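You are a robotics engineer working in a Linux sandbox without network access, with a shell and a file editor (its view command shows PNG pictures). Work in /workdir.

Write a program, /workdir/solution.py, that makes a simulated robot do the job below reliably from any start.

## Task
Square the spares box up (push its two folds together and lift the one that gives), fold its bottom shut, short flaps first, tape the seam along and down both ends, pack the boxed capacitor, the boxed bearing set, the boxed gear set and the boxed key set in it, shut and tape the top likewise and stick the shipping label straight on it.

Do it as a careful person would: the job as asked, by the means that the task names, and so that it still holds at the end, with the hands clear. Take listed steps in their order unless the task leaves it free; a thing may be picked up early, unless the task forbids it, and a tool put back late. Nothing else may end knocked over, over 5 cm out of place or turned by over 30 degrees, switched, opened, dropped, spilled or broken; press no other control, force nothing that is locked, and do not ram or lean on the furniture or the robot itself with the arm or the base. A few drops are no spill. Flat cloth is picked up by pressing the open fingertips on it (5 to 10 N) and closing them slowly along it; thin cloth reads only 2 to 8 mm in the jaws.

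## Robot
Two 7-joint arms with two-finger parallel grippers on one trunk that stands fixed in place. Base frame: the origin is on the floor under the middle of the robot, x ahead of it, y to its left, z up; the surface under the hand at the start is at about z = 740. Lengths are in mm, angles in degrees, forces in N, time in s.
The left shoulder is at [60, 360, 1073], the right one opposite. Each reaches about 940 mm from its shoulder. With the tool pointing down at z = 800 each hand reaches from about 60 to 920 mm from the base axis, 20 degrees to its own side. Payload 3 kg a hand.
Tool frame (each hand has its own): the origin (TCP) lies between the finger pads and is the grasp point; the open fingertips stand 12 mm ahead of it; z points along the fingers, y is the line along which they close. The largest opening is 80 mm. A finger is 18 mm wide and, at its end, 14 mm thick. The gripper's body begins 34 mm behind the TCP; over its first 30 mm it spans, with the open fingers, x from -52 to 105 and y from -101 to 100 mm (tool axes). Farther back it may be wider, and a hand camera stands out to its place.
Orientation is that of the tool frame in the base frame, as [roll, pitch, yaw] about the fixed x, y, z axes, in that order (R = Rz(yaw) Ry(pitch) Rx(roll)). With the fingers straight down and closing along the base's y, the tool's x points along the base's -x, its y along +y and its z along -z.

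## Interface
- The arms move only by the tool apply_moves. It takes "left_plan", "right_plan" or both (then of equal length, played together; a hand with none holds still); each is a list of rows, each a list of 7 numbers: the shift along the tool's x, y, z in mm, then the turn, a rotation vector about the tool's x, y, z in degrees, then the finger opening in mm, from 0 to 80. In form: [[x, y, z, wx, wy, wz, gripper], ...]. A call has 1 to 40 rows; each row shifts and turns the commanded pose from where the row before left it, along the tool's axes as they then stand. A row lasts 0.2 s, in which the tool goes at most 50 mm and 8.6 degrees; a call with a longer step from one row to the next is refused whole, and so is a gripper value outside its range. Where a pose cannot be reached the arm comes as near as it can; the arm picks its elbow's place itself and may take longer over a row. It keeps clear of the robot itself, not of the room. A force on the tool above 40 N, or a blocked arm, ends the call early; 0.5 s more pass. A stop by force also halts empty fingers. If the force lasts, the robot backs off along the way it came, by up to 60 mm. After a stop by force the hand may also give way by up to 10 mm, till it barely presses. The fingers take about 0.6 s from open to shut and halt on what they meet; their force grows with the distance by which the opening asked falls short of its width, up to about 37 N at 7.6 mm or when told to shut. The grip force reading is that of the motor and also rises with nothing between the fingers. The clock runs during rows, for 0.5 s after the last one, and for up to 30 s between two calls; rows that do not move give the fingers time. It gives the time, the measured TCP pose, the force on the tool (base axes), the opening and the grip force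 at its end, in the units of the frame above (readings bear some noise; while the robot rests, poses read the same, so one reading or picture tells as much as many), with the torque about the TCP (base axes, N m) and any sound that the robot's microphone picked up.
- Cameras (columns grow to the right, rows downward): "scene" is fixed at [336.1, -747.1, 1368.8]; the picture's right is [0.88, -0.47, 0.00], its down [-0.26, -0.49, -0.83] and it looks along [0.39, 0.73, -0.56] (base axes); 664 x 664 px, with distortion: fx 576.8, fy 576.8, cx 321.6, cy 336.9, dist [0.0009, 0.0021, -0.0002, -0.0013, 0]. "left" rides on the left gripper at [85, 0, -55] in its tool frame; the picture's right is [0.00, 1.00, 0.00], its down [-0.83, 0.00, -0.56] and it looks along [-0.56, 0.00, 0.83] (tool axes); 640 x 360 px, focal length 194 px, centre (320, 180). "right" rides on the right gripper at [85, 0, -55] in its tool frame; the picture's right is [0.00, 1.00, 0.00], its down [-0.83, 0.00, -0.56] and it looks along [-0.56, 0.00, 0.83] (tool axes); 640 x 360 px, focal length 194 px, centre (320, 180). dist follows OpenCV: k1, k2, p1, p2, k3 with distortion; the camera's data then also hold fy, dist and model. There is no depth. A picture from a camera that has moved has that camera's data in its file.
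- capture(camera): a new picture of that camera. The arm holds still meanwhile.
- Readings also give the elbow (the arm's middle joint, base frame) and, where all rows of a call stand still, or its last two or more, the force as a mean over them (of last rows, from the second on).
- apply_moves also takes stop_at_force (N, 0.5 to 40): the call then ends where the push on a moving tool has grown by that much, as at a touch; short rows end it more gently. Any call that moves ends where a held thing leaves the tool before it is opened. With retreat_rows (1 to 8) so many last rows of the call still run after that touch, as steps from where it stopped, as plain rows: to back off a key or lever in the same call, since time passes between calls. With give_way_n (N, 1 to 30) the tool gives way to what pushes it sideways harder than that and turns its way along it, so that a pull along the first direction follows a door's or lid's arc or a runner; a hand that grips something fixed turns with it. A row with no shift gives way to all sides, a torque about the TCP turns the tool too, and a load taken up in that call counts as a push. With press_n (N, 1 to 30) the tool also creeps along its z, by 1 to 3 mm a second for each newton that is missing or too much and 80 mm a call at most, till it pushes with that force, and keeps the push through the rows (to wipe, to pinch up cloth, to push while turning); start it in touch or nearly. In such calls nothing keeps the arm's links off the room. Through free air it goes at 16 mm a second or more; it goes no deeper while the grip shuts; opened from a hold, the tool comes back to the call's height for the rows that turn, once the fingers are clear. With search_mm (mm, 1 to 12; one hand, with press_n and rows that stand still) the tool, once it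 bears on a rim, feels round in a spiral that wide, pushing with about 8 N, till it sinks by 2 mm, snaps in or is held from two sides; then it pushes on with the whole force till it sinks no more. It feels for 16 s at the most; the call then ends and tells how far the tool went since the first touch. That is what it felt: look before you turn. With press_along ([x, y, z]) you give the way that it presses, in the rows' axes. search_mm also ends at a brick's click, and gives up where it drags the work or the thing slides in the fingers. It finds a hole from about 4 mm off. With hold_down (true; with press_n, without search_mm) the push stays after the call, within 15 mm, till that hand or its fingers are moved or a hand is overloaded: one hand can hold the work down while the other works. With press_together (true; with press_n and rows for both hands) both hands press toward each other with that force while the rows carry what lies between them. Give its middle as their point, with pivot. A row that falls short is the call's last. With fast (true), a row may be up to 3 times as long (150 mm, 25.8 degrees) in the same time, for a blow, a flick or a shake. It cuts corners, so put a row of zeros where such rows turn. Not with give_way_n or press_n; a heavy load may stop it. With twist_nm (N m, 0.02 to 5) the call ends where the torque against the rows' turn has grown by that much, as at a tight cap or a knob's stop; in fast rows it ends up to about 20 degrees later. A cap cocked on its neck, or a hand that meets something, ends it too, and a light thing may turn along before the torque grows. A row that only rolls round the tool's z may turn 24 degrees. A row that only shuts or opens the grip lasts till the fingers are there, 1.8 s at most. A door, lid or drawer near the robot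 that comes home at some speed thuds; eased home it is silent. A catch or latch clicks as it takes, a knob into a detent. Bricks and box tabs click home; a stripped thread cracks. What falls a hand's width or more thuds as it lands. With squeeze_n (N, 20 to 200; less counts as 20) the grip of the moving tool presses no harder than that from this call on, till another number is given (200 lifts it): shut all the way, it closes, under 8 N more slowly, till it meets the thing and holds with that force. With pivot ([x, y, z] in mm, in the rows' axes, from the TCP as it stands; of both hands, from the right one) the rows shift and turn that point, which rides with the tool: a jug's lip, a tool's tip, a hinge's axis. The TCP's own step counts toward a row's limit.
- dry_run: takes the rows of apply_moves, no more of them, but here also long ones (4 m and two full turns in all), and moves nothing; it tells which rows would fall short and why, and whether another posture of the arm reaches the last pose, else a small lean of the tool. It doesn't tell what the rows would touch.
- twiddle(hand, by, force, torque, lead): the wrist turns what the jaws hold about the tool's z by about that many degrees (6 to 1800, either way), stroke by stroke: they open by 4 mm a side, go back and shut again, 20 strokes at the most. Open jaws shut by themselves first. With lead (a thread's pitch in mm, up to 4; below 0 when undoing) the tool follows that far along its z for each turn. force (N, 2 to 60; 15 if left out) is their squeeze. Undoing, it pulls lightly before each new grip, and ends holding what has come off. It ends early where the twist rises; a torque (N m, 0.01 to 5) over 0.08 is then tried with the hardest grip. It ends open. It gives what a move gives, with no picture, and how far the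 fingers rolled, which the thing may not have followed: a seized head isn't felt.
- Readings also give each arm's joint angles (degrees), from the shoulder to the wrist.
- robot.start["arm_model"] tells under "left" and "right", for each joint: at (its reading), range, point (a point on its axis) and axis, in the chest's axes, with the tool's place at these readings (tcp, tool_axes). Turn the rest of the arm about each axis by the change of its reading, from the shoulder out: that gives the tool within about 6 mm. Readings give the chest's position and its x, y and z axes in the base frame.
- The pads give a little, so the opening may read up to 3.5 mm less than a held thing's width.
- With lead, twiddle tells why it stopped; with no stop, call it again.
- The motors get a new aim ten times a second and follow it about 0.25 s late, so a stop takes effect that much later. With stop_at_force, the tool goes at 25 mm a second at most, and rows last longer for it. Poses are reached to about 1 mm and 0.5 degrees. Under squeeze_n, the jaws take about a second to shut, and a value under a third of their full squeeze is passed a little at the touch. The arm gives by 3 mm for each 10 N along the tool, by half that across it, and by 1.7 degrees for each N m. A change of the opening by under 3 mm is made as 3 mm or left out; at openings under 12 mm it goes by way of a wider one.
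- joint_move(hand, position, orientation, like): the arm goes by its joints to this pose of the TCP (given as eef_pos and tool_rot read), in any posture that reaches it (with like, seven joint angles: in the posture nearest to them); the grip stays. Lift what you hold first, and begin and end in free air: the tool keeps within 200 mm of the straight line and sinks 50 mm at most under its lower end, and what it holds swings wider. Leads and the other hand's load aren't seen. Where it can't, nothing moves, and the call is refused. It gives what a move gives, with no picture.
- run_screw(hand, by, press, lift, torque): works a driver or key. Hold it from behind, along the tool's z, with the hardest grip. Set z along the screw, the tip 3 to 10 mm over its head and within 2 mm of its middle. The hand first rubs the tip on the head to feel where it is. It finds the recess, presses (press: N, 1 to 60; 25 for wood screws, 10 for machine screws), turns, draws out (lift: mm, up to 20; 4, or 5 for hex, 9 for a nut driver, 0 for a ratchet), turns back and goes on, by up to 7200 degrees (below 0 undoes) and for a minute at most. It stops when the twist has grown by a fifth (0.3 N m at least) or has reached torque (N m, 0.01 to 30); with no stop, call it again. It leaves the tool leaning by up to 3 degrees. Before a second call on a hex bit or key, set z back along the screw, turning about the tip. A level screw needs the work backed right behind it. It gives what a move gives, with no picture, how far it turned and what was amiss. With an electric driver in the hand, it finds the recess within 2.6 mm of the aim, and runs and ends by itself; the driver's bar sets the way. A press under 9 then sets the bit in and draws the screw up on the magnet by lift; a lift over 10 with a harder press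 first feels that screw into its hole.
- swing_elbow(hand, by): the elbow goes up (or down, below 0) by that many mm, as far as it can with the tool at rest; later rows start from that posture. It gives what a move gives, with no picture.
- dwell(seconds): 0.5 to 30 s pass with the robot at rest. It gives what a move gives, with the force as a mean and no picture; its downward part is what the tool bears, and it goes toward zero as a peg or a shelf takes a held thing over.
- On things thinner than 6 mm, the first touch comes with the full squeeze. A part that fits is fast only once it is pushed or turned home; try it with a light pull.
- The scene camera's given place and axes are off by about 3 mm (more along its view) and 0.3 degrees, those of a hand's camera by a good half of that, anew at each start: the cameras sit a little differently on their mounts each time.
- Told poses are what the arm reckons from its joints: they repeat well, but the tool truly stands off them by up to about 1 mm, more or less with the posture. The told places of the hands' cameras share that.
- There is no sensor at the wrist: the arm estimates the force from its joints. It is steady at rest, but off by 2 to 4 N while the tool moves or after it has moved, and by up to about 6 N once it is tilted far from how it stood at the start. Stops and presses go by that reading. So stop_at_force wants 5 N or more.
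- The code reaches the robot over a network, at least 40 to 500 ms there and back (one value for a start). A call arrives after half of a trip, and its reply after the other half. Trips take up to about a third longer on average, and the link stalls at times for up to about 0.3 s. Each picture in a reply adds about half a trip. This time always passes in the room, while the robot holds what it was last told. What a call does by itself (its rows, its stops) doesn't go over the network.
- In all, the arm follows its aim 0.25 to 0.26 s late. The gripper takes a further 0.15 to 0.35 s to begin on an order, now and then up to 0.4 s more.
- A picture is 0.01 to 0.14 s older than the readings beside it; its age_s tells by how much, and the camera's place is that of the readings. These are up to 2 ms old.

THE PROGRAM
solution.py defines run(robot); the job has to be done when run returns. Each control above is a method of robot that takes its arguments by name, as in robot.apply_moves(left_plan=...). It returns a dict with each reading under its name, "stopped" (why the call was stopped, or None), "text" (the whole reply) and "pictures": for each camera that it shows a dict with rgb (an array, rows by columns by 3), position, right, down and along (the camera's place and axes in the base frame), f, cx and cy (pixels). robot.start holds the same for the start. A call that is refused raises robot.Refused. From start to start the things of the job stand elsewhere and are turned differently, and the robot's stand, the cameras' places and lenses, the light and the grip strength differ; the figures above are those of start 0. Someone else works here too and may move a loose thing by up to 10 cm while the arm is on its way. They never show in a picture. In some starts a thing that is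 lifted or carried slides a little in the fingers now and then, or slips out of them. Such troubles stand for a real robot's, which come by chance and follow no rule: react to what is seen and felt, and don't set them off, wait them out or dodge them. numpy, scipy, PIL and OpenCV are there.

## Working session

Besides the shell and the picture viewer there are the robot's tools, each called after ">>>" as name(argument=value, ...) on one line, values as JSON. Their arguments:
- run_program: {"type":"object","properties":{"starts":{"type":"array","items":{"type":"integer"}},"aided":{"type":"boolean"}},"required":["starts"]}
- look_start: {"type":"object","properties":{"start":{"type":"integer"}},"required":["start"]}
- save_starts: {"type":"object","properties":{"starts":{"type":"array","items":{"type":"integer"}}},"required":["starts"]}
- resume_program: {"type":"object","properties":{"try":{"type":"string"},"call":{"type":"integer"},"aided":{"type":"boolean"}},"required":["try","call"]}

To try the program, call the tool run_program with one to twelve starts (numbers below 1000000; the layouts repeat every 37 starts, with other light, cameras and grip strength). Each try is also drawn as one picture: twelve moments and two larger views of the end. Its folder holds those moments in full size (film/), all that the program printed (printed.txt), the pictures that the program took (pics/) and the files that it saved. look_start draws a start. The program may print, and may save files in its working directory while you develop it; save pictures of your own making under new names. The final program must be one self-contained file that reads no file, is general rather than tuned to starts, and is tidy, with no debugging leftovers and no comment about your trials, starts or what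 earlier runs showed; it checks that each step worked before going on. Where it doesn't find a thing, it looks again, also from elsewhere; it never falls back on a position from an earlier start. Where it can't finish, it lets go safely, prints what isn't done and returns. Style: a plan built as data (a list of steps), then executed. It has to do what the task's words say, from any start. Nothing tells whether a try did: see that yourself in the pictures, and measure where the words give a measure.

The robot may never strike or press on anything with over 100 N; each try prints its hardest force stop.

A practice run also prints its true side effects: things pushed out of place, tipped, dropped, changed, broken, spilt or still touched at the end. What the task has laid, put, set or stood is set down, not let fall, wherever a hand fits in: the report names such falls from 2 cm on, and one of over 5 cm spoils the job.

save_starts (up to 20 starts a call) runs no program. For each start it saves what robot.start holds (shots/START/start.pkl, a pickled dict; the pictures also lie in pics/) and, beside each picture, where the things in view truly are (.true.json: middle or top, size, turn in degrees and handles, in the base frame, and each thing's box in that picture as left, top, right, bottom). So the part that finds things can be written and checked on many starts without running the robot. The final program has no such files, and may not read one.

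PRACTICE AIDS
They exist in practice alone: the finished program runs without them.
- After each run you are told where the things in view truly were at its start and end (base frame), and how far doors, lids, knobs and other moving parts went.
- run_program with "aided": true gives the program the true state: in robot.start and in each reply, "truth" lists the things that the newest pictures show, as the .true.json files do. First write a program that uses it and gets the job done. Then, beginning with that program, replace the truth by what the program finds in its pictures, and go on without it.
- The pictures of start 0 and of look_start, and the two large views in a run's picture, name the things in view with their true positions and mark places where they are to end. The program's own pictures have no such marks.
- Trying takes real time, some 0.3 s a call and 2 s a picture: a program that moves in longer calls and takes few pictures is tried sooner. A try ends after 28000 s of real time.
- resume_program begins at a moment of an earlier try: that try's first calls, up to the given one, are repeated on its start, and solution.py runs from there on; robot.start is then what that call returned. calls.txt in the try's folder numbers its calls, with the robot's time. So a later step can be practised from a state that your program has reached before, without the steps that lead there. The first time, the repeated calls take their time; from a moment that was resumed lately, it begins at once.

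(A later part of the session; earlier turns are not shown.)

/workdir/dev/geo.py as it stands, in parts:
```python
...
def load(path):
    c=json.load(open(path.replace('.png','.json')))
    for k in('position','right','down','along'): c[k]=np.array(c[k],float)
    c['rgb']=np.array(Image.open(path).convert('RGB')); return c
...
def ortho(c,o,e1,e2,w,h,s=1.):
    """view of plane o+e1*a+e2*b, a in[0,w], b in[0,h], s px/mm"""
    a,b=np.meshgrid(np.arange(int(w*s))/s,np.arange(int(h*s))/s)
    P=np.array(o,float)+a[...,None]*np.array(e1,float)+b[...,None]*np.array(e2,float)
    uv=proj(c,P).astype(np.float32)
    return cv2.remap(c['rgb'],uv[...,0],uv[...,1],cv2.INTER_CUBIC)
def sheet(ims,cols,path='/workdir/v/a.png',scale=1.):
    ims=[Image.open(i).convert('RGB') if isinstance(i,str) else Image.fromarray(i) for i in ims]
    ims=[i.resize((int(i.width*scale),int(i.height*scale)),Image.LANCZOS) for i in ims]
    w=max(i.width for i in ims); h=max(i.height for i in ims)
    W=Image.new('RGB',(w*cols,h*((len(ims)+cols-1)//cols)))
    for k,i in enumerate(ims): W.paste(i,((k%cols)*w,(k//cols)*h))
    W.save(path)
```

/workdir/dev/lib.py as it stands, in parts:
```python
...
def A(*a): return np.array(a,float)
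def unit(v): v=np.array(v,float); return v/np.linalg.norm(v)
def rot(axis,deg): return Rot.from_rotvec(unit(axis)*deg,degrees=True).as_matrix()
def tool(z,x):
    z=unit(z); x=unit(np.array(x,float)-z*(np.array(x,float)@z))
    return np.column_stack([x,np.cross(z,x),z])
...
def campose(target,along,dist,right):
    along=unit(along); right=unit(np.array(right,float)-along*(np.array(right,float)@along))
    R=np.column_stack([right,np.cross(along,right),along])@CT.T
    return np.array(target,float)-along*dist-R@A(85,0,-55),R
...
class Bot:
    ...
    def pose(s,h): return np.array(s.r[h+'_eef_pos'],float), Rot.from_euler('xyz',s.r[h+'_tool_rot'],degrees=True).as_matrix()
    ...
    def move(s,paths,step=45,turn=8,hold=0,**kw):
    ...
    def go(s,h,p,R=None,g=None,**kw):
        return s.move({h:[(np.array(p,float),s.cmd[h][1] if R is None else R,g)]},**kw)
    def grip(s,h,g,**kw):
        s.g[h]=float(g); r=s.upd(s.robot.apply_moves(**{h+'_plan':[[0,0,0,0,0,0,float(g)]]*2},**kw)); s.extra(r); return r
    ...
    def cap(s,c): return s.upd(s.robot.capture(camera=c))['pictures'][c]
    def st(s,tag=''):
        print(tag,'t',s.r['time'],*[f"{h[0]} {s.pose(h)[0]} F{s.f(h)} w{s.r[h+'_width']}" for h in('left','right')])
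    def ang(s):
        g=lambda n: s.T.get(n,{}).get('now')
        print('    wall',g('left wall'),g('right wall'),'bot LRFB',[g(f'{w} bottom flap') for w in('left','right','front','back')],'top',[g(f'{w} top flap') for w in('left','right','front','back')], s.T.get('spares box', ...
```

>>> resume_program(try="013_start4", call=60, aided=true)

```text
start 4: the program ran to its end; ended at 179 s after 23 calls; force stops 0; side effects: none; picture: runs/015_start4/film.png
truly, at the start (base frame, mm): spares box middle [537.0, 22.0, 742.0], turned -87.0 degrees; boxed capacitor middle [654.0, 286.0, 767.0], turned 37.0 degrees; spares box inside top [492.0, 19.0, 818.0], turned -87.0 degrees; boxed bearing set middle [736.0, 347.0, 766.0], turned 42.0 degrees; boxed gear set middle [589.0, 368.0, 769.0], turned 32.0 degrees; boxed key set middle [665.0, 437.0, 765.0], turned 48.0 degrees; shipping label middle [817.0, -300.0, 815.0], turned -72.0 degrees; spares box back bottom flap middle [456.0, -133.0, 751.0], turned to 0.0 degrees (shut 90.0, open 0.0); spares box back wall middle [545.0, -128.0, 751.0], turned to 178.0 degrees (shut 90.0, open 0.0); spares box front bottom flap middle [448.0, 17.0, 742.0], turned to 0.0 degrees (shut 90.0, open 0.0); spares box left bottom flap middle [450.0, 52.0, 748.0], turned to 0.0 degrees (shut 90.0, open 0.0); spares box left wall middle [535.0, 57.0, 748.0], turned to 2.0 degrees (shut 90.0, open 0.0); spares box right bottom flap middle [462.0, -168.0, 744.0], turned to -0.0 degrees (shut 90.0, open 0.0); spares box right wall middle [547.0, -163.0, 744.0], turned to 2.0 degrees (shut 90.0, open 0.0); spares box back top flap middle [633.0, -123.0, 751.0], turned to 0.0 degrees (shut 90.0, open 0.0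); spares box front top flap middle [626.0, 26.0, 742.0], turned to 0.0 degrees (shut 90.0, open 0.0)
truly, at the end (base frame, mm): spares box middle [466.0, 35.0, 866.0], turned -89.0 degrees; boxed capacitor middle [654.0, 286.0, 767.0], turned 37.0 degrees; spares box inside top [543.0, 37.0, 911.0], turned -89.0 degrees; boxed bearing set middle [736.0, 347.0, 766.0], turned 42.0 degrees; boxed gear set middle [589.0, 368.0, 769.0], turned 32.0 degrees; shipping label middle [817.0, -300.0, 815.0], turned -72.0 degrees; spares box right bottom flap middle [545.0, -76.0, 951.0], turned to 1.5 degrees (shut 90.0, open 0.0); spares box right wall middle [546.0, -77.0, 866.0], turned to 88.3 degrees (shut 90.0, open 0.0); spares box left bottom flap middle [541.0, 147.0, 951.0], turned to -1.3 degrees (shut 90.0, open 0.0); spares box right top flap middle [545.0, -77.0, 782.0], turned to 0.2 degrees (shut 90.0, open 0.0); spares box back bottom flap middle [620.0, 34.0, 955.0], turned to -0.5 degrees (shut 90.0, open 0.0); spares box front bottom flap middle [466.0, 35.0, 955.0], turned to 0.2 degrees (shut 90.0, open 0.0); spares box back wall middle [620.0, 34.0, 866.0], turned to 91.7 degrees (shut 90.0, open 0.0); spares box left wall middle [541.0, 146.0, 866.0], turned to 88.3 degrees (shut 90.0, open 0.0); spares box back top flap middle [620.0, 34.0, 778.0], turned to 0.0 degrees (shut 90.0, open 0.0); spares box front top flap middle [467.0, 35.0, 778.0], turned to 1.1 degrees (shut 90.0, open 0.0)
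truly, parts that move: spares box back bottom flap turns from 90 (shut) to 0 (open) degrees: 0 at the start, -1 to 0 on the way, -0.5 at the end; spares box back wall turns from 90 (shut) to 0 (open) degrees: 178 at the start, 87.7 to 178 on the way, 91.7 at the end; spares box front bottom flap turns from 90 (shut) to 0 (open) degrees: 0 at the start, 0 to 0.7 on the way, 0.2 at the end; spares box left bottom flap turns from 90 (shut) to 0 (open) degrees: 0 at the start, -1.5 to 0 on the way, -1.3 at the end; spares box left wall turns from 90 (shut) to 0 (open) degrees: 2 at the start, 2 to 92.3 on the way, 88.3 at the end; spares box right bottom flap turns from 90 (shut) to 0 (open) degrees: -0 at the start, -1.5 to 7.3 on the way, 1.5 at the end; spares box right wall turns from 90 (shut) to 0 (open) degrees: 2 at the start, 2 to 92.3 on the way, 88.3 at the end; spares box back top flap turns from 90 (shut) to 0 (open) degrees: 0 at the start, 0 to 0 on the way, 0 at the end
, -0.5] top [-1.3, 0.2, 1.2, 0.0] [468.0, -37.0, 866.0] -89.0 90
{'name': 'spares box right bottom flap', 'centre': [546.0, -147.0, 951.0], 'handles': [[522.0, -149.0, 981.0]], 'moves': 'turns', 'axis': [-1.0, -0.03, 0.0], 'pivot': [546.0, -146.0, 913.0], 'now': -1.4, 'shut_open': [90.0, 0.0]}
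[9.6, 4.4, -0.1, 134.1, 60.6, 53.1, -35.0]
at t 133.8 l [ 544.8  200.  1100.3] F[ 0.3 -0.9  0.3] w79.4 r [ 546.9 -179.5  966.4] F[-2.   1.8  0.9] w0.0
    wall 91.2 91.2 bot LRFB [-1.4, -1.4, 0.2, -0.5] top [-1.3, 0.2, 1.2, 0.0] [468.0, -37.0, 866.0] -89.0 90
60 t 137.1 l [ 545.1  200.2 1100.1] F[ 0.4 -0.7  0.6] w79.4 r [ 545.6 -122.7  950.5] F[-1.6  1.2  0.3] w0.0
    wall 88.6 88.6 bot LRFB [-1.4, 0.9, 0.2, -0.5] top [-1.3, 0.2, 1.1, 0.0] [467.0, 10.0, 866.0] -89.0 90
back t 140.4 l [ 545.1  200.1 1100.1] F[ 0.2 -1.1  0.3] w79.4 r [ 546.7 -171.5  960.8] F[-2.   2.9 -0.8] w0.0
    wall 88.6 88.6 bot LRFB [-1.4, 0.9, 0.2, -0.5] top [-1.3, 0.2, 1.1, 0.0] [467.0, 10.0, 866.0] -89.0 90
90 t 144.3 l [ 545.1  200.1 1100.1] F[ 0.1 -1.2  0.1] w79.4 r [ 545.6 -112.4  930.9] F[-1.1  1.6 -0.6] w0.0
    wall 88.3 88.3 bot LRFB [-1.4, 1.5, 0.2, -0.5] top [-1.3, 0.2, 1.1, 0.0] [467.0, 21.0, 866.0] -89.0 90
back t 148.3 l [ 545.1  200.1 1100.1] F[ 0.3 -0.8  0.1] w79.4 r [ 546.5 -171.7  961. ] F[-0.2  2.9 -1.1] w0.0
    wall 88.3 88.3 bot LRFB [-1.4, 1.5, 0.2, -0.5] top [-1.3, 0.2, 1.1, 0.0] [467.0, 21.0, 866.0] -89.0 90
120 t 152.8 l [ 545.1  200.1 1100.2] F[ 0.3 -1.2  0.5] w79.4 r [ 546.5 -113.8  910.5] F[-2.9  0.1  4.1] w0.0
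    wall 88.3 88.3 bot LRFB [-1.4, 7.3, 0.2, -0.5] top [-1.3, 0.2, 1.1, 0.0] [467.0, 22.0, 866.0] -89.0 90
back t 157.3 l [ 545.2  200.2 1100.1] F[ 0.4 -1.1  0.2] w79.4 r [ 546.3 -171.6  960.6] F[-1.2  1.1 -0.8] w0.0
    wall 88.3 88.3 bot LRFB [-1.4, 1.1, 0.2, -0.5] top [-1.3, 0.2, 1.1, 0.0] [466.0, 30.0, 866.0] -89.0 90
140 t 162.3 l [ 545.2  200.1 1100.1] F[ 0.6 -1.2  0.5] w79.4 r [ 546.1 -120.3  895. ] F[-2.  1.  0.] w0.0
    wall 88.3 88.3 bot LRFB [-1.4, 2.0, 0.2, -0.5] top [-1.3, 0.2, 1.1, 0.0] [466.0, 33.0, 867.0] -89.0 90
back t 167.2 l [ 545.1  200.1 1100.1] F[ 0.7 -0.8  0.5] w79.4 r [ 546.9 -171.3  960.8] F[-2.2  2.  -0.4] w0.0
    wall 88.3 88.3 bot LRFB [-1.3, 1.5, 0.2, -0.5] top [-1.3, 0.2, 1.1, 0.0] [466.0, 35.0, 866.0] -89.0 90
later t 167.2 l [ 545.1  200.1 1100.1] F[ 0.7 -0.8  0.5] w79.4 r [ 546.9 -171.3  960.8] F[-2.2  2.  -0.4] w0.0
    wall 88.3 88.3 bot LRFB [-1.3, 1.5, 0.2, -0.5] top [-1.3, 0.2, 1.1, 0.0] [466.0, 35.0, 866.0] -89.0 90
```

```bash
cd /workdir; cat > solution.py <<'E'
import sys; sys.path.insert(0,'/workdir/dev')
from lib import *
def run(robot):
    b=Bot(robot)
    def rep(tag,c='scene'): b.st(tag); b.cap(c); b.ang()
    b.move({'left':[(A(545,200,1100),tool(-Z,Y),80)]})
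    b.cap('left')
    a=np.radians(b.T['spares box']['yaw']); u=A(np.cos(a),np.sin(a),0); v=np.cross(Z,u)
    H={'right':A(*b.T['right bottom flap']['pivot'])}; H['left']=H['right']-u*222
    S={'left':-1,'right':1}
    def tip(h,s,z):
        d=u*S[h]; zz=unit(-d*1.1-Z); return H[h]-d*s+Z*z-zz*12,tool(zz,-v),0
    def arc(h,a0,a1,r=42): return [tip(h,r*np.sin(np.radians(t))-10*np.cos(np.radians(t)),r*np.cos(np.radians(t))+10*np.sin(np.radians(t))) for t in np.linspace(a0,a1,int(abs(a1-a0)/10)+2)]
    b.move({h:[(b.cmd[h][0]+Z*30+u*S[h]*80,tool(-Z,-v),0),tip(h,-60,110),tip(h,-25,45)] for h in S}); rep('at')
    for mx in (60,90,120,145):
        b.move({h:arc(h,-10,mx) for h in S},step=10,hold=2); rep(mx,'left')
        b.move({h:arc(h,mx,-10) for h in S},step=20,hold=2); rep('back','left')
    robot.dwell(seconds=10); rep('later','left'); b.cap('scene')
E
```

```text
(no output)
```

>>> resume_program(try="013_start4", call=60, aided=true)

```text
start 4: the program ran to its end; ended at 176 s after 23 calls; force stops 2, the hardest at 61 N; side effects: order box left bottom is still touched; order box right bottom is still touched; picture: runs/016_start4/film.png
truly, at the start (base frame, mm): spares box middle [537.0, 22.0, 742.0], turned -87.0 degrees; boxed capacitor middle [654.0, 286.0, 767.0], turned 37.0 degrees; spares box inside top [492.0, 19.0, 818.0], turned -87.0 degrees; boxed bearing set middle [736.0, 347.0, 766.0], turned 42.0 degrees; boxed gear set middle [589.0, 368.0, 769.0], turned 32.0 degrees; boxed key set middle [665.0, 437.0, 765.0], turned 48.0 degrees; shipping label middle [817.0, -300.0, 815.0], turned -72.0 degrees; spares box back bottom flap middle [456.0, -133.0, 751.0], turned to 0.0 degrees (shut 90.0, open 0.0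); spares box back wall middle [545.0, -128.0, 751.0], turned to 178.0 degrees (shut 90.0, open 0.0); spares box front bottom flap middle [448.0, 17.0, 742.0], turned to 0.0 degrees (shut 90.0, open 0.0); spares box left bottom flap middle [450.0, 52.0, 748.0], turned to 0.0 degrees (shut 90.0, open 0.0); spares box left wall middle [535.0, 57.0, 748.0], turned to 2.0 degrees (shut 90.0, open 0.0); spares box right bottom flap middle [462.0, -168.0, 744.0], turned to -0.0 degrees (shut 90.0, open 0.0); spares box right wall middle [547.0, -163.0, 744.0], turned to 2.0 degrees (shut 90.0, open 0.0); spares box back top flap middle [633.0, -123.0, 751.0], turned to 0.0 degrees (shut 90.0, open 0.0); spares box front top flap middle [626.0, 26.0, 742.0], turned to 0.0 degrees (shut 90.0, open 0.0)
truly, at the end (base frame, mm): spares box middle [473.0, -34.0, 866.0], turned -90.0 degrees; spares box inside top [550.0, -34.0, 911.0], turned -90.0 degrees; boxed gear set middle [589.0, 368.0, 769.0], turned 32.0 degrees; shipping label middle [817.0, -300.0, 815.0], turned -72.0 degrees; spares box right bottom flap middle [550.0, -111.0, 897.0], turned to 115.2 degrees (shut 90.0, open 0.0); spares box left bottom flap middle [551.0, 44.0, 897.0], turned to 115.7 degrees (shut 90.0, open 0.0); spares box right wall middle [550.0, -145.0, 866.0], turned to 90.2 degrees (shut 90.0, open 0.0); spares box left wall middle [550.0, 79.0, 866.0], turned to 90.2 degrees (shut 90.0, open 0.0); spares box front bottom flap middle [473.0, -34.0, 955.0], turned to 0.2 degrees (shut 90.0, open 0.0); spares box back bottom flap middle [627.0, -33.0, 955.0], turned to -0.5 degrees (shut 90.0, open 0.0); spares box back wall middle [627.0, -33.0, 866.0], turned to 89.8 degrees (shut 90.0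, open 0.0); spares box right top flap middle [550.0, -145.0, 782.0], turned to 0.2 degrees (shut 90.0, open 0.0); spares box left top flap middle [550.0, 79.0, 782.0], turned to -1.3 degrees (shut 90.0, open 0.0); spares box front top flap middle [473.0, -34.0, 778.0], turned to -0.7 degrees (shut 90.0, open 0.0); spares box back top flap middle [625.0, -33.0, 778.0], turned to 3.5 degrees (shut 90.0, open 0.0); label feeder middle [842.0, -292.0, 777.0], turned -72.0 degrees
truly, parts that move: spares box back bottom flap turns from 90 (shut) to 0 (open) degrees: 0 at the start, -1 to 0 on the way, -0.5 at the end; spares box back wall turns from 90 (shut) to 0 (open) degrees: 178 at the start, 87.7 to 178 on the way, 89.8 at the end; spares box front bottom flap turns from 90 (shut) to 0 (open) degrees: 0 at the start, 0 to 0.7 on the way, 0.2 at the end; spares box left bottom flap turns from 90 (shut) to 0 (open) degrees: 0 at the start, -1.5 to 116.6 on the way, 115.7 at the end; spares box left wall turns from 90 (shut) to 0 (open) degrees: 2 at the start, 2 to 92.3 on the way, 90.2 at the end; spares box right bottom flap turns from 90 (shut) to 0 (open) degrees: -0 at the start, -1.5 to 116.9 on the way, 115.2 at the end; spares box right wall turns from 90 (shut) to 0 (open) degrees: 2 at the start, 2 to 92.3 on the way, 90.2 at the end; spares box back top flap turns from 90 (shut) to 0 (open) degrees: 0 at the start, 0 to 3.6 on the way, 3.5 at the end
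 -8.3  2.8] w0.0
    wall 90.6 90.6 bot LRFB [44.7, 46.8, 0.2, -0.5] top [-1.3, 0.2, 0.3, 1.0] [470.0, -37.0, 866.0] -90.0 90
back t 140.6 l [542.5 102.7 961.5] F[ 0.  -0.5 -0.6] w0.0 r [ 547.  -172.1  960.2] F[-2.7  2.9 -0.4] w0.0
    wall 90.5 90.5 bot LRFB [21.1, 22.1, 0.2, -0.5] top [-1.3, 0.2, 0.5, 0.9] [469.0, -36.0, 866.0] -90.0 90
90 t 144.6 l [544.2  45.9 933.7] F[1.5 4.8 4.5] w0.0 r [ 546.7 -115.1  932.5] F[-1.  -4.6  4.3] w0.0
    wall 90.6 90.6 bot LRFB [88.3, 90.2, 0.2, -0.5] top [-1.3, 0.2, 0.1, 1.3] [470.0, -36.0, 866.0] -90.0 90
back t 148.5 l [542.1 102.6 960.3] F[ 0.5 -0.4 -0.2] w0.0 r [ 546.9 -172.4  959.9] F[-1.9  2.3  0.4] w0.0
    wall 90.5 90.5 bot LRFB [46.1, 47.1, 0.2, -0.5] top [-1.3, 0.2, 0.7, 0.7] [469.0, -36.0, 866.0] -90.0 90
120 t 153.0 l [544.3  43.7 916.9] F[ 1.8 -3.1 22.6] w0.0 r [ 547.  -113.7  916.5] F[-3.6  2.5 19.3] w0.0
    wall 90.6 90.6 bot LRFB [116.0, 116.1, 0.2, -0.5] top [-1.3, 0.2, -0.0, 1.5] [470.0, -36.0, 866.0] -90.0 90
back t 157.6 l [542.5 102.2 961. ] F[ 0.7  0.1 -0.7] w0.0 r [ 546.7 -172.6  960.4] F[-1.3  1.   1. ] w0.0
    wall 90.4 90.4 bot LRFB [63.5, 63.7, 0.2, -0.5] top [-1.3, 0.2, 1.0, 0.5] [469.0, -35.0, 866.0] -90.0 90
  OFF left [  4.3 -11.7  27.9] 1.4 [-3.9, 17.6, 32.1, 128.3, 69.7, 33.4, -33.5]
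  OFF right [ 3.3 10.9 23.7] 1.6 [13.3, 13.0, 4.9, 131.1, 70.4, 45.8, -39.4]
  >> stopped in row 17 (left hand): the force on the tool passed its limit at 56 N (the readings are from after the stop); the commanded pose is now the measured one
145 t 162.0 l [546.8  40.9 920.3] F[ 0.3 -3.9 12.5] w8.0 r [ 548.9 -111.7  916.1] F[-1.4  5.3  4.6] w0.0
    wall 90.3 90.3 bot LRFB [115.8, 116.1, 0.2, -0.5] top [-1.3, 0.2, -1.0, 2.9] [472.0, -34.0, 866.0] -90.0 90
  OFF left [  5.6 -58.7 -44. ] 1.7 [-3.9, 18.1, 31.9, 128.2, 69.6, 33.3, -34.0]
  OFF right [  3.6  60.4 -43.9] 1.2 [13.0, 13.2, 5.0, 131.0, 71.0, 46.1, -40.4]
  >> stopped in row 3 (left hand): the force on the tool passed its limit at 61 N (the readings are from after the stop); the commanded pose is now the measured one
back t 163.6 l [547.3  43.3 916.7] F[-2.4 -1.3  7.2] w0.0 r [ 550.1 -111.6  916.8] F[-2.2  1.5  3. ] w0.0
    wall 90.2 90.2 bot LRFB [115.8, 115.2, 0.2, -0.5] top [-1.3, 0.2, -0.7, 3.5] [473.0, -34.0, 866.0] -90.0 90
later t 163.6 l [547.3  43.3 916.7] F[-2.4 -1.3  7.2] w0.0 r [ 550.1 -111.6  916.8] F[-2.2  1.5  3. ] w0.0
    wall 90.2 90.2 bot LRFB [115.7, 115.2, 0.2, -0.5] top [-1.3, 0.2, -0.7, 3.5] [473.0, -34.0, 866.0] -90.0 90
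```

```bash
cd /workdir
ls runs/003_start13/pics runs/004_start13/pics | head -60; python3 -c "
import sys,glob; sys.path.insert(0,'dev')
from geo import *
for f in sorted(glob.glob('runs/00[34]_start13/pics/*.png')):
    c=load(f); print(f,c['position'],c['along'])
"
```

```text
runs/003_start13/pics:
000_left.json
000_left.png
000_right.json
000_right.png
000_scene.json
000_scene.png
003_right.json
003_right.png
006_scene.json
006_scene.png

runs/004_start13/pics:
000_left.json
000_left.png
000_right.json
000_right.png
000_scene.json
000_scene.png
003_right.json
003_right.png
007_right.json
007_right.png
011_right.json
011_right.png
014_right.json
014_right.png
018_right.json
018_right.png
022_right.json
022_right.png
025_right.json
025_right.png
runs/003_start13/pics/000_left.png [ 541.4  210.4 1129.7] [ 0.6 -0.  -0.8]
runs/003_start13/pics/000_right.png [ 471.8 -310.2 1058.9] [ 0.6 -0.  -0.8]
runs/003_start13/pics/000_scene.png [ 301.  -675.5 1479.4] [ 0.3  0.7 -0.7]
runs/003_start13/pics/003_right.png [ 574.8 -490.   959.4] [ 0.  0. -1.]
runs/003_start13/pics/006_scene.png [ 301.  -675.5 1479.4] [ 0.3  0.7 -0.7]
runs/004_start13/pics/000_left.png [ 541.4  210.4 1129.7] [ 0.6 -0.  -0.8]
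runs/004_start13/pics/000_right.png [ 471.8 -310.2 1058.9] [ 0.6 -0.  -0.8]
runs/004_start13/pics/000_scene.png [ 301.  -675.5 1479.4] [ 0.3  0.7 -0.7]
runs/004_start13/pics/003_right.png [ 625.  -504.2 1048.6] [ 0.1  0.  -1. ]
runs/004_start13/pics/007_right.png [ 539.7 -490.2 1025.4] [ 0. -0. -1.]
runs/004_start13/pics/011_right.png [ 675.2 -441.4  884.5] [-0.  -0.5 -0.8]
runs/004_start13/pics/014_right.png [ 759.2 -514.6 1006.1] [-0.6 -0.  -0.8]
runs/004_start13/pics/018_right.png [ 758.1 -515.4 1004.6] [-0.6 -0.  -0.8]
runs/004_start13/pics/022_right.png [ 619.4 -345.4  926.7] [ 0.8  0.  -0.7]
runs/004_start13/pics/025_right.png [ 737.6 -100.6 1061.6] [ 0.7  0.  -0.7]
```

```bash
cd /workdir; python3 -c "
import sys,glob; sys.path.insert(0,'dev')
from geo import *
ims=[]
for f in ['runs/003_start13/pics/003_right.png','runs/004_start13/pics/007_right.png']:
    c=load(f)
    im=ortho(c,[536-170,-489+90,790],[1,0,0],[0,-1,0],350,180,2.5).copy()
    for k in range(10,351,20): cv2.line(im,(int(k*2.5),0),(int(k*2.5),12 if k!=170 else 450),(255,255,0),1)
    for k in range(10,181,20): cv2.line(im,(0,int(k*2.5)),(12 if k!=90 else 900,int(k*2.5)),(255,255,0),1)
    ims.append(im)
for n in('011','014'):
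    ims.append(cv2.resize(load('runs/004_start13/pics/%s_right.png'%n)['rgb'],(875,492),interpolation=cv2.INTER_CUBIC))
sheet(ims,2)
"
```

```text
(no output)
```

View /workdir/v/a.png

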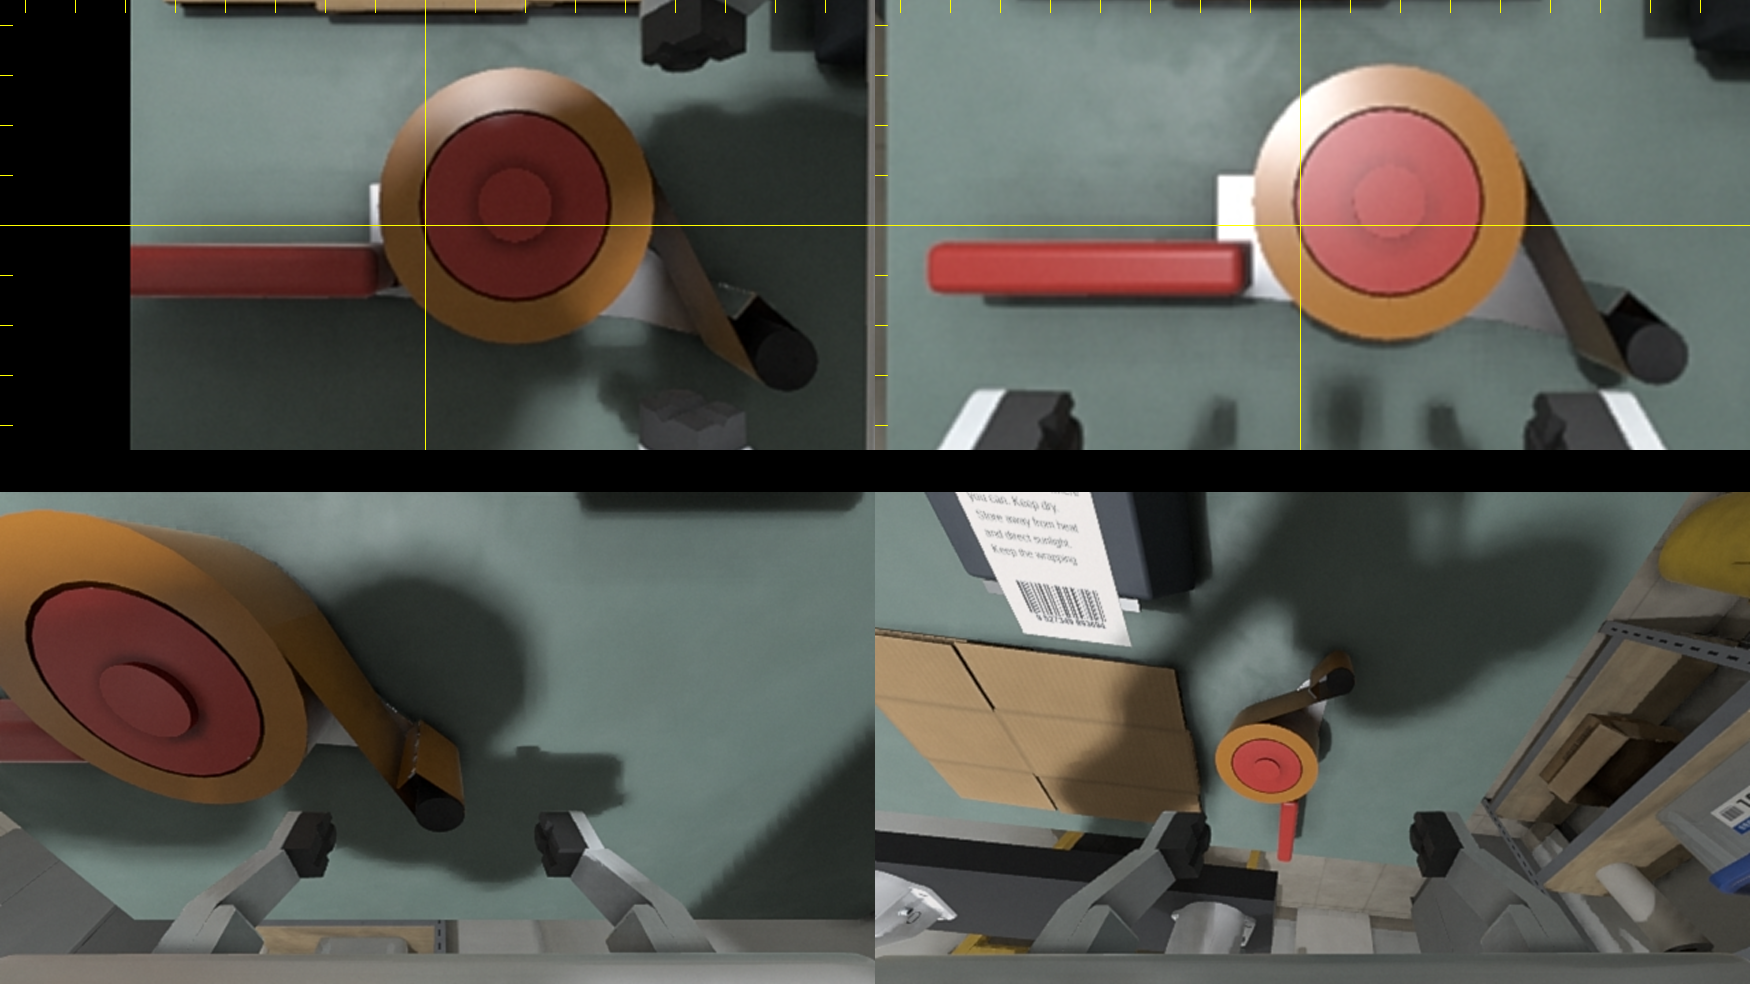

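```bash
cd /workdir; cat > solution.py <<'E'
import sys; sys.path.insert(0,'/workdir/dev')
from lib import *
def run(robot):
    b=Bot(robot)
    def rep(tag,c='left'):
        b.cap(c); g=b.T['red tape gun']
        print(tag,b.pose('right')[0],'F',b.f('right'),'M',np.array(b.r['right_wrist_torque'])*1000,'w',b.r['right_width'],b.r['right_gripper_force'],g['centre'],g['yaw'],g['tilt'],g.get('handles'))
    b.go('right',A(600,-490,950),tool(-Z,-X),60); b.cap('right')
    g=b.T['red tape gun']; C=A(*g['centre'])
    GA=-36
    p=C+A(GA,-18,-2)
    b.move({'right':[(p+Z*60,tool(-Z,-X),50)]}); b.go('right',p,step=12,hold=2); rep('at','right')
    b.grip('right',0); rep('grip','right')
    b.go('right',p+Z*60,step=10,hold=3); rep('lift','right')
    def gun(roller,phi):
        a=X*np.cos(np.radians(phi))-Z*np.sin(np.radians(phi)); bb=np.cross(-Y,a)
        return roller-a*(142-GA)+bb*34,tool(Y,-a)
    pl,RL=campose(A(560,-60,800),unit(A(0,-1,-.45)),230,-X)
    b.move({'right':[(A(560,-350,950),tool(Y,-X))],'left':[(pl+Z*60,RL)]},hold=3,turn=6); rep('upright')
    b.move({'right':[gun(A(630,-60,830),80)],'left':[(pl,RL)]},hold=3,turn=6); rep('over'); print(b.r['right_joint angles'])
    b.go('right',*gun(A(630,-60,775),80),step=20,hold=2)
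    b.go('right',*gun(A(630,-60,745),80),step=2,stop_at_force=6); rep('touch')
E
```

```text
(no output)
```

>>> run_program(starts=[4], aided=true)

```text
start 4: the program ran to its end; ended at 26 s after 16 calls; force stops 0; side effects: none; picture: runs/017_start4/film.png
truly, at the start (base frame, mm): spares box middle [537.0, 22.0, 742.0], turned -87.0 degrees; boxed capacitor middle [654.0, 286.0, 767.0], turned 37.0 degrees; spares box inside top [492.0, 19.0, 818.0], turned -87.0 degrees; boxed bearing set middle [736.0, 347.0, 766.0], turned 42.0 degrees; boxed gear set middle [589.0, 368.0, 769.0], turned 32.0 degrees; boxed key set middle [665.0, 437.0, 765.0], turned 48.0 degrees; shipping label middle [817.0, -300.0, 815.0], turned -72.0 degrees; spares box back bottom flap middle [456.0, -133.0, 751.0], turned to 0.0 degrees (shut 90.0, open 0.0); spares box back wall middle [545.0, -128.0, 751.0], turned to 178.0 degrees (shut 90.0, open 0.0); spares box front bottom flap middle [448.0, 17.0, 742.0], turned to 0.0 degrees (shut 90.0, open 0.0); spares box left bottom flap middle [450.0, 52.0, 748.0], turned to 0.0 degrees (shut 90.0, open 0.0); spares box left wall middle [535.0, 57.0, 748.0], turned to 2.0 degrees (shut 90.0, open 0.0); spares box right bottom flap middle [462.0, -168.0, 744.0], turned to -0.0 degrees (shut 90.0, open 0.0); spares box right wall middle [547.0, -163.0, 744.0], turned to 2.0 degrees (shut 90.0, open 0.0); spares box back top flap middle [633.0, -123.0, 751.0], turned to 0.0 degrees (shut 90.0, open 0.0); spares box front top flap middle [626.0, 26.0, 742.0], turned to 0.0 degrees (shut 90.0, open 0.0)
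truly, at the end (base frame, mm): spares box inside top [492.0, 19.0, 818.0], turned -87.0 degrees; boxed bearing set middle [736.0, 347.0, 766.0], turned 42.0 degrees; boxed key set middle [665.0, 437.0, 765.0], turned 48.0 degrees; shipping label middle [817.0, -300.0, 815.0], turned -72.0 degrees; spares box left wall middle [535.0, 57.0, 748.0], turned to 2.0 degrees (shut 90.0, open 0.0); spares box left top flap middle [620.0, 61.0, 748.0], turned to 0.0 degrees (shut 90.0, open 0.0); spares box front top flap middle [626.0, 26.0, 742.0], turned to 0.0 degrees (shut 90.0, open 0.0); spares box left bottom flap middle [450.0, 52.0, 748.0], turned to 0.0 degrees (shut 90.0, open 0.0); spares box front bottom flap middle [448.0, 17.0, 742.0], turned to 0.0 degrees (shut 90.0, open 0.0); spares box back top flap middle [633.0, -123.0, 751.0], turned to 0.0 degrees (shut 90.0, open 0.0); spares box right top flap middle [631.0, -159.0, 744.0], turned to -0.0 degrees (shut 90.0, open 0.0); spares box back wall middle [545.0, -128.0, 751.0], turned to 178.0 degrees (shut 90.0, open 0.0); spares box right wall middle [547.0, -163.0, 744.0], turned to 2.0 degrees (shut 90.0, open 0.0); spares box back bottom flap middle [456.0, -133.0, 751.0], turned to 0.0 degrees (shut 90.0, open 0.0); spares box right bottom flap middle [462.0, -168.0, 744.0], turned to -0.0 degrees (shut 90.0, open 0.0); picking board middle [658.0, 360.0, 746.0], turned 40.0 degrees
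truly, parts that move: spares box back bottom flap turns from 90 (shut) to 0 (open) degrees: 0 at the start, 0 to 0 on the way, 0 at the end; spares box back wall turns from 90 (shut) to 0 (open) degrees: 178 at the start, 178 to 178 on the way, 178 at the end; spares box front bottom flap turns from 90 (shut) to 0 (open) degrees: 0 at the start, 0 to 0 on the way, 0 at the end; spares box left bottom flap turns from 90 (shut) to 0 (open) degrees: 0 at the start, 0 to 0 on the way, 0 at the end; spares box left wall turns from 90 (shut) to 0 (open) degrees: 2 at the start, 2 to 2 on the way, 2 at the end; spares box right bottom flap turns from 90 (shut) to 0 (open) degrees: -0 at the start, -0 to -0 on the way, -0 at the end; spares box right wall turns from 90 (shut) to 0 (open) degrees: 2 at the start, 2 to 2 on the way, 2 at the end; spares box back top flap turns from 90 (shut) to 0 (open) degrees: 0 at the start, 0 to 0 on the way, 0 at the end
at [ 624.8 -492.5  767.3] F [-2.   1.1 -0.2] M [ -30. -190.   80.] w 50.0 0.0 [661.0, -474.0, 769.0] 0.0 0 [[568.0, -491.0, 769.0]]
grip [ 624.6 -492.4  767.4] F [-2.2  2.   1.7] M [-40.  80. 150.] w 22.0 30.7 [661.0, -474.0, 769.0] 0.0 0 [[567.0, -492.0, 769.0]]
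lift [ 624.8 -492.   826.8] F [ 1.1  2.3 -4.3] M [-340.  570.  -30.] w 22.0 30.7 [661.0, -475.0, 828.0] 0.0 0 [[567.0, -492.0, 829.0]]
  OFF right [  53.  -116.2 -100.1] 73.4 [-8.6, 24.2, -5.4, 120.4, 27.6, 42.7, -35.4]
  OFF left [-29.4 269.1 156.2] 103.1 [-1.9, -3.3, -2.2, 126.3, 14.9, 71.3, 1.2]
  >> stopped in row 4 (right hand): the held thing left the tool; the commanded pose is now the measured one
upright [ 613.  -466.2  849.9] F [-0.4  1.   0.2] M [-90.  30. -40.] w 0.0 24.0 [656.0, -392.0, 769.0] -48.0 0 [[581.0, -334.0, 769.0]]
  OFF right [ -1.1 -35.1 -14.3] 9.6 [-5.6, 27.5, 13.9, 112.0, 83.6, 79.1, 25.9]
  OFF left [ 0.5 24.  33.3] 9.6 [-6.1, 43.4, 11.6, 116.2, 85.6, 87.3, 15.6]
  >> the left wrist leant on something, up to 26 N
  >> stopped in row 18 (left hand): the arm was blocked (hand on something outside); the commanded pose is now the measured one
over [631.5 -95.1 996.9] F [-3.6  2.2 -2.2] M [ 270.  290. -480.] w 0.0 24.0 [656.0, -392.0, 769.0] -48.0 0 [[581.0, -334.0, 769.0]]
[-5.6, 27.5, 13.9, 112.0, 83.6, 79.1, 25.9]
touch [633.2 -60.2 926.2] F [-3.7  3.1 -1.2] M [ 250.  280. -570.] w 0.0 24.1 [656.0, -392.0, 769.0] -48.0 0 [[581.0, -334.0, 769.0]]
```

```bash
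cd /workdir; ls runs/017_start4/pics runs/017_start4/film; cat runs/017_start4/calls.txt; python3 -c "
import sys,glob; sys.path.insert(0,'dev')
from geo import *
sheet(sorted(glob.glob('runs/017_start4/pics/*_right.png'))[1:5],2)
"
```

```text
runs/017_start4/film:
00_0s.png
01_0s.png
02_7s.png
03_7s.png
04_12s.png
05_12s.png
06_20s.png
07_20s.png
08_25s.png
09_25s.png
10_26s.png
11_26s.png

runs/017_start4/pics:
000_left.json
000_left.png
000_right.json
000_right.png
000_scene.json
000_scene.png
002_right.json
002_right.png
006_right.json
006_right.png
008_right.json
008_right.png
011_right.json
011_right.png
013_left.json
013_left.png
016_left.json
016_left.png
020_left.json
020_left.png
1 2.9 s apply_moves
2 3.1 s capture
3 4.6 s apply_moves
4 6.7 s apply_moves
5 7.0 s capture
6 9.2 s apply_moves
7 9.4 s capture
8 12.1 s apply_moves
9 12.3 s capture
10 14.1 s apply_moves
11 14.3 s capture
12 19.5 s apply_moves
13 19.8 s capture
14 21.6 s apply_moves
15 25.4 s apply_moves
16 25.6 s capture
```

View /workdir/runs/017_start4/film.png

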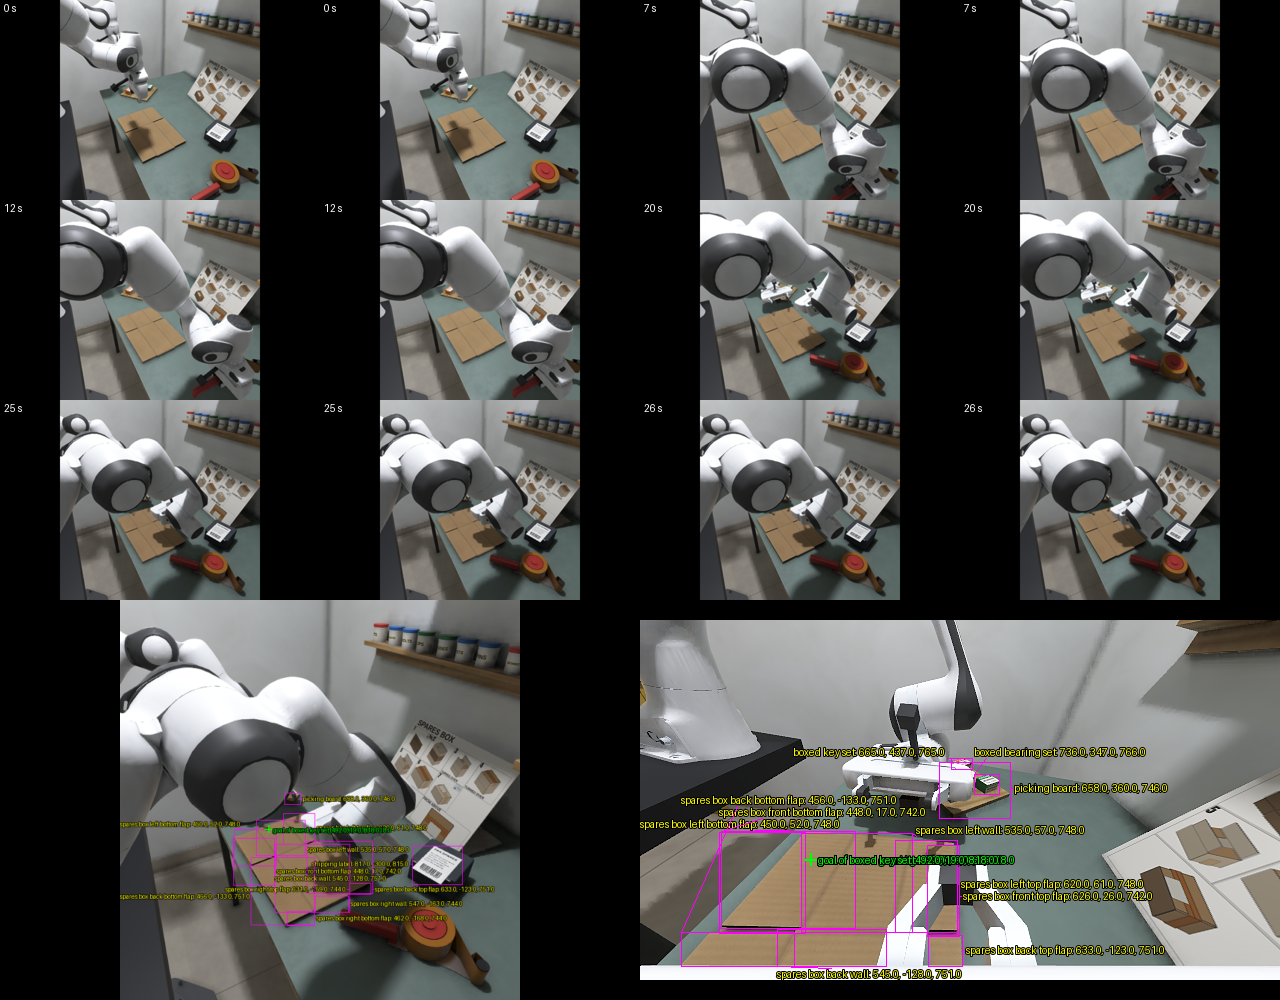

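View /workdir/v/a.png

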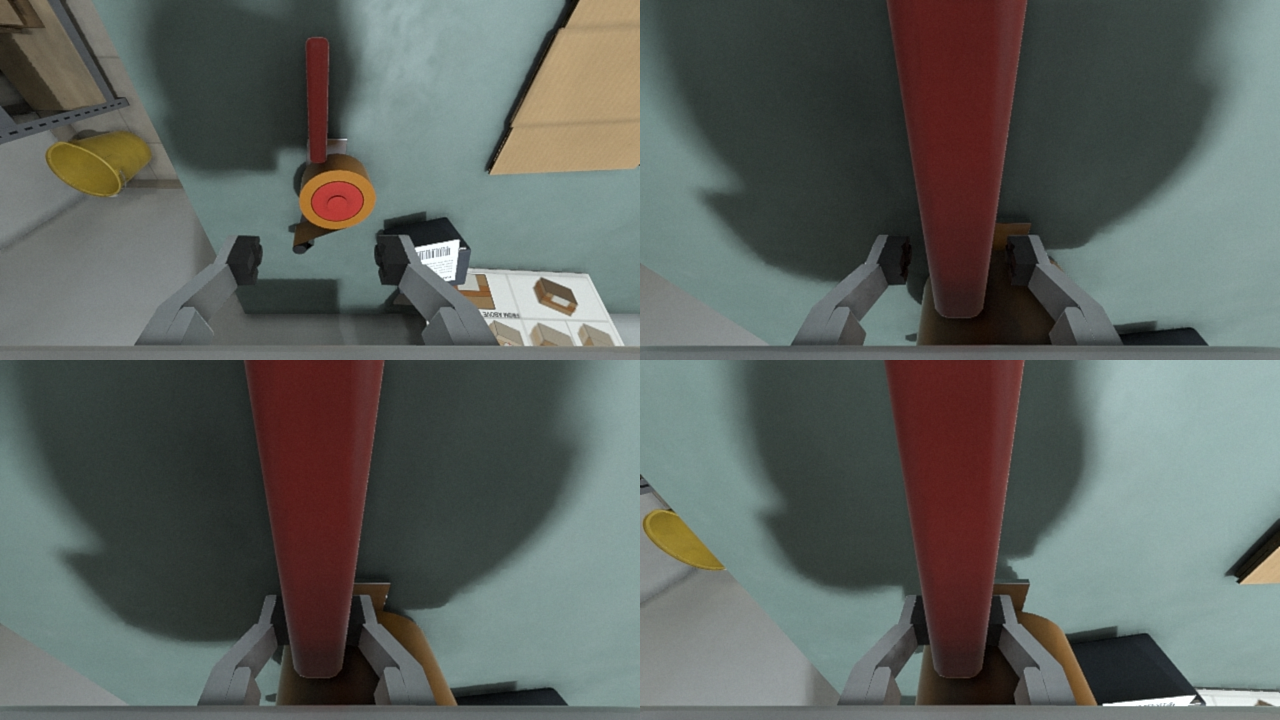

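```bash
cd /workdir; cat > solution.py <<'E'
import sys; sys.path.insert(0,'/workdir/dev')
from lib import *
def run(robot):
    b=Bot(robot)
    def rep(tag,c='right'):
        b.cap(c); g=b.T['red tape gun']; p,R=b.pose('right')
        print(tag,b.r['time'],p,'F',b.f('right'),'M',np.array(b.r['right_wrist_torque'])*1000,'w',b.r['right_width'],b.r['right_gripper_force'],(A(*g['centre'])-p)@R,(A(*g['handles'][0])-p)@R)
    p,R=b.pose('right')
    rep('0')
    for k in range(1,7):
        b.go('right',p+A(-10,20,20)*k,rot(X,15*k)@R,turn=3,hold=2); rep(15*k)
        if b.r['right_width']<5: return
E
```

```text
(no output)
```

>>> resume_program(try="017_start4", call=8, aided=true)

```text
start 4: the program ran to its end; ended at 15 s after 3 calls; force stops 0; side effects: none; picture: runs/018_start4/film.png
truly, at the start (base frame, mm): spares box middle [537.0, 22.0, 742.0], turned -87.0 degrees; boxed capacitor middle [654.0, 286.0, 767.0], turned 37.0 degrees; spares box inside top [492.0, 19.0, 818.0], turned -87.0 degrees; boxed bearing set middle [736.0, 347.0, 766.0], turned 42.0 degrees; boxed gear set middle [589.0, 368.0, 769.0], turned 32.0 degrees; boxed key set middle [665.0, 437.0, 765.0], turned 48.0 degrees; shipping label middle [817.0, -300.0, 815.0], turned -72.0 degrees; spares box back bottom flap middle [456.0, -133.0, 751.0], turned to 0.0 degrees (shut 90.0, open 0.0); spares box back wall middle [545.0, -128.0, 751.0], turned to 178.0 degrees (shut 90.0, open 0.0); spares box front bottom flap middle [448.0, 17.0, 742.0], turned to 0.0 degrees (shut 90.0, open 0.0); spares box left bottom flap middle [450.0, 52.0, 748.0], turned to 0.0 degrees (shut 90.0, open 0.0); spares box left wall middle [535.0, 57.0, 748.0], turned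 to 2.0 degrees (shut 90.0, open 0.0); spares box right bottom flap middle [462.0, -168.0, 744.0], turned to -0.0 degrees (shut 90.0, open 0.0); spares box right wall middle [547.0, -163.0, 744.0], turned to 2.0 degrees (shut 90.0, open 0.0); spares box back top flap middle [633.0, -123.0, 751.0], turned to 0.0 degrees (shut 90.0, open 0.0); spares box front top flap middle [626.0, 26.0, 742.0], turned to 0.0 degrees (shut 90.0, open 0.0)
truly, at the end (base frame, mm): spares box middle [537.0, 22.0, 742.0], turned -87.0 degrees; boxed capacitor middle [654.0, 286.0, 767.0], turned 37.0 degrees; spares box inside top [492.0, 19.0, 818.0], turned -87.0 degrees; boxed bearing set middle [736.0, 347.0, 766.0], turned 42.0 degrees; boxed gear set middle [589.0, 368.0, 769.0], turned 32.0 degrees; boxed key set middle [665.0, 437.0, 765.0], turned 48.0 degrees; shipping label middle [817.0, -300.0, 815.0], turned -72.0 degrees; red tape gun middle [649.0, -406.0, 769.0], turned -45.0 degrees; label feeder middle [842.0, -292.0, 777.0], turned -72.0 degrees; spares box right top flap middle [631.0, -159.0, 744.0], turned to -0.0 degrees (shut 90.0, open 0.0); spares box right wall middle [547.0, -163.0, 744.0], turned to 2.0 degrees (shut 90.0, open 0.0); picking board middle [658.0, 360.0, 746.0], turned 40.0 degrees; spares box right bottom flap middle [462.0, -168.0, 744.0], turned to -0.0 degrees (shut 90.0, open 0.0); spares box back top flap middle [633.0, -123.0, 751.0], turned to 0.0 degrees (shut 90.0, open 0.0); spares box back wall middle [545.0, -128.0, 751.0], turned to 178.0 degrees (shut 90.0, open 0.0); spares box back bottom flap middle [456.0, -133.0, 751.0], turned to 0.0 degrees (shut 90.0, open 0.0)
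truly, parts that move: spares box back bottom flap turns from 90 (shut) to 0 (open) degrees: 0 at the start, 0 to 0 on the way, 0 at the end; spares box back wall turns from 90 (shut) to 0 (open) degrees: 178 at the start, 178 to 178 on the way, 178 at the end; spares box front bottom flap turns from 90 (shut) to 0 (open) degrees: 0 at the start, 0 to 0 on the way, 0 at the end; spares box left bottom flap turns from 90 (shut) to 0 (open) degrees: 0 at the start, 0 to 0 on the way, 0 at the end; spares box left wall turns from 90 (shut) to 0 (open) degrees: 2 at the start, 2 to 2 on the way, 2 at the end; spares box right bottom flap turns from 90 (shut) to 0 (open) degrees: -0 at the start, -0 to -0 on the way, -0 at the end; spares box right wall turns from 90 (shut) to 0 (open) degrees: 2 at the start, 2 to 2 on the way, 2 at the end; spares box back top flap turns from 90 (shut) to 0 (open) degrees: 0 at the start, 0 to 0 on the way, 0 at the end
0 12.1 [ 624.7 -492.3  827.1] F [ 1.1  2.3 -4.3] M [-340.  570.  -30.] w 22.0 31.0 [-36.3  17.2  -1.1] [57.7  0.4 -1.7]
  >> stopped in row 5 (right hand): the held thing left the tool; the commanded pose is now the measured one
15 14.1 [ 616.3 -474.5  845.2] F [-0.8  1.6  0. ] M [-190.  -50.  -80.] w 0.0 24.0 [-32.9  49.6  89.5] [ 44.9 102.5 101.7]
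```

```bash
cd /workdir; cat > solution.py <<'E'
import sys; sys.path.insert(0,'/workdir/dev')
from lib import *
def run(robot):
    b=Bot(robot)
    def rep(tag,c='right'):
        b.cap(c); g=b.T['red tape gun']; p,R=b.pose('right')
        print(tag,b.r['time'],p,'F',b.f('right'),'M',np.array(b.r['right_wrist_torque'])*1000,'w',b.r['right_width'],b.r['right_gripper_force'],(A(*g['centre'])-p)@R,(A(*g['handles'][0])-p)@R)
        return b.r['right_width']<5
    p,R=b.pose('right')
    for k in range(1,5):
        b.go('right',p+A(-10,20,20)*k,R,step=8,hold=2)
        if rep('t'): return
    p,R=b.cmd['right']
    for k in range(1,19):
        b.go('right',p,rot(X,5*k)@R,turn=3,hold=2)
        if rep(5*k): return
E
```

```text
(no output)
```

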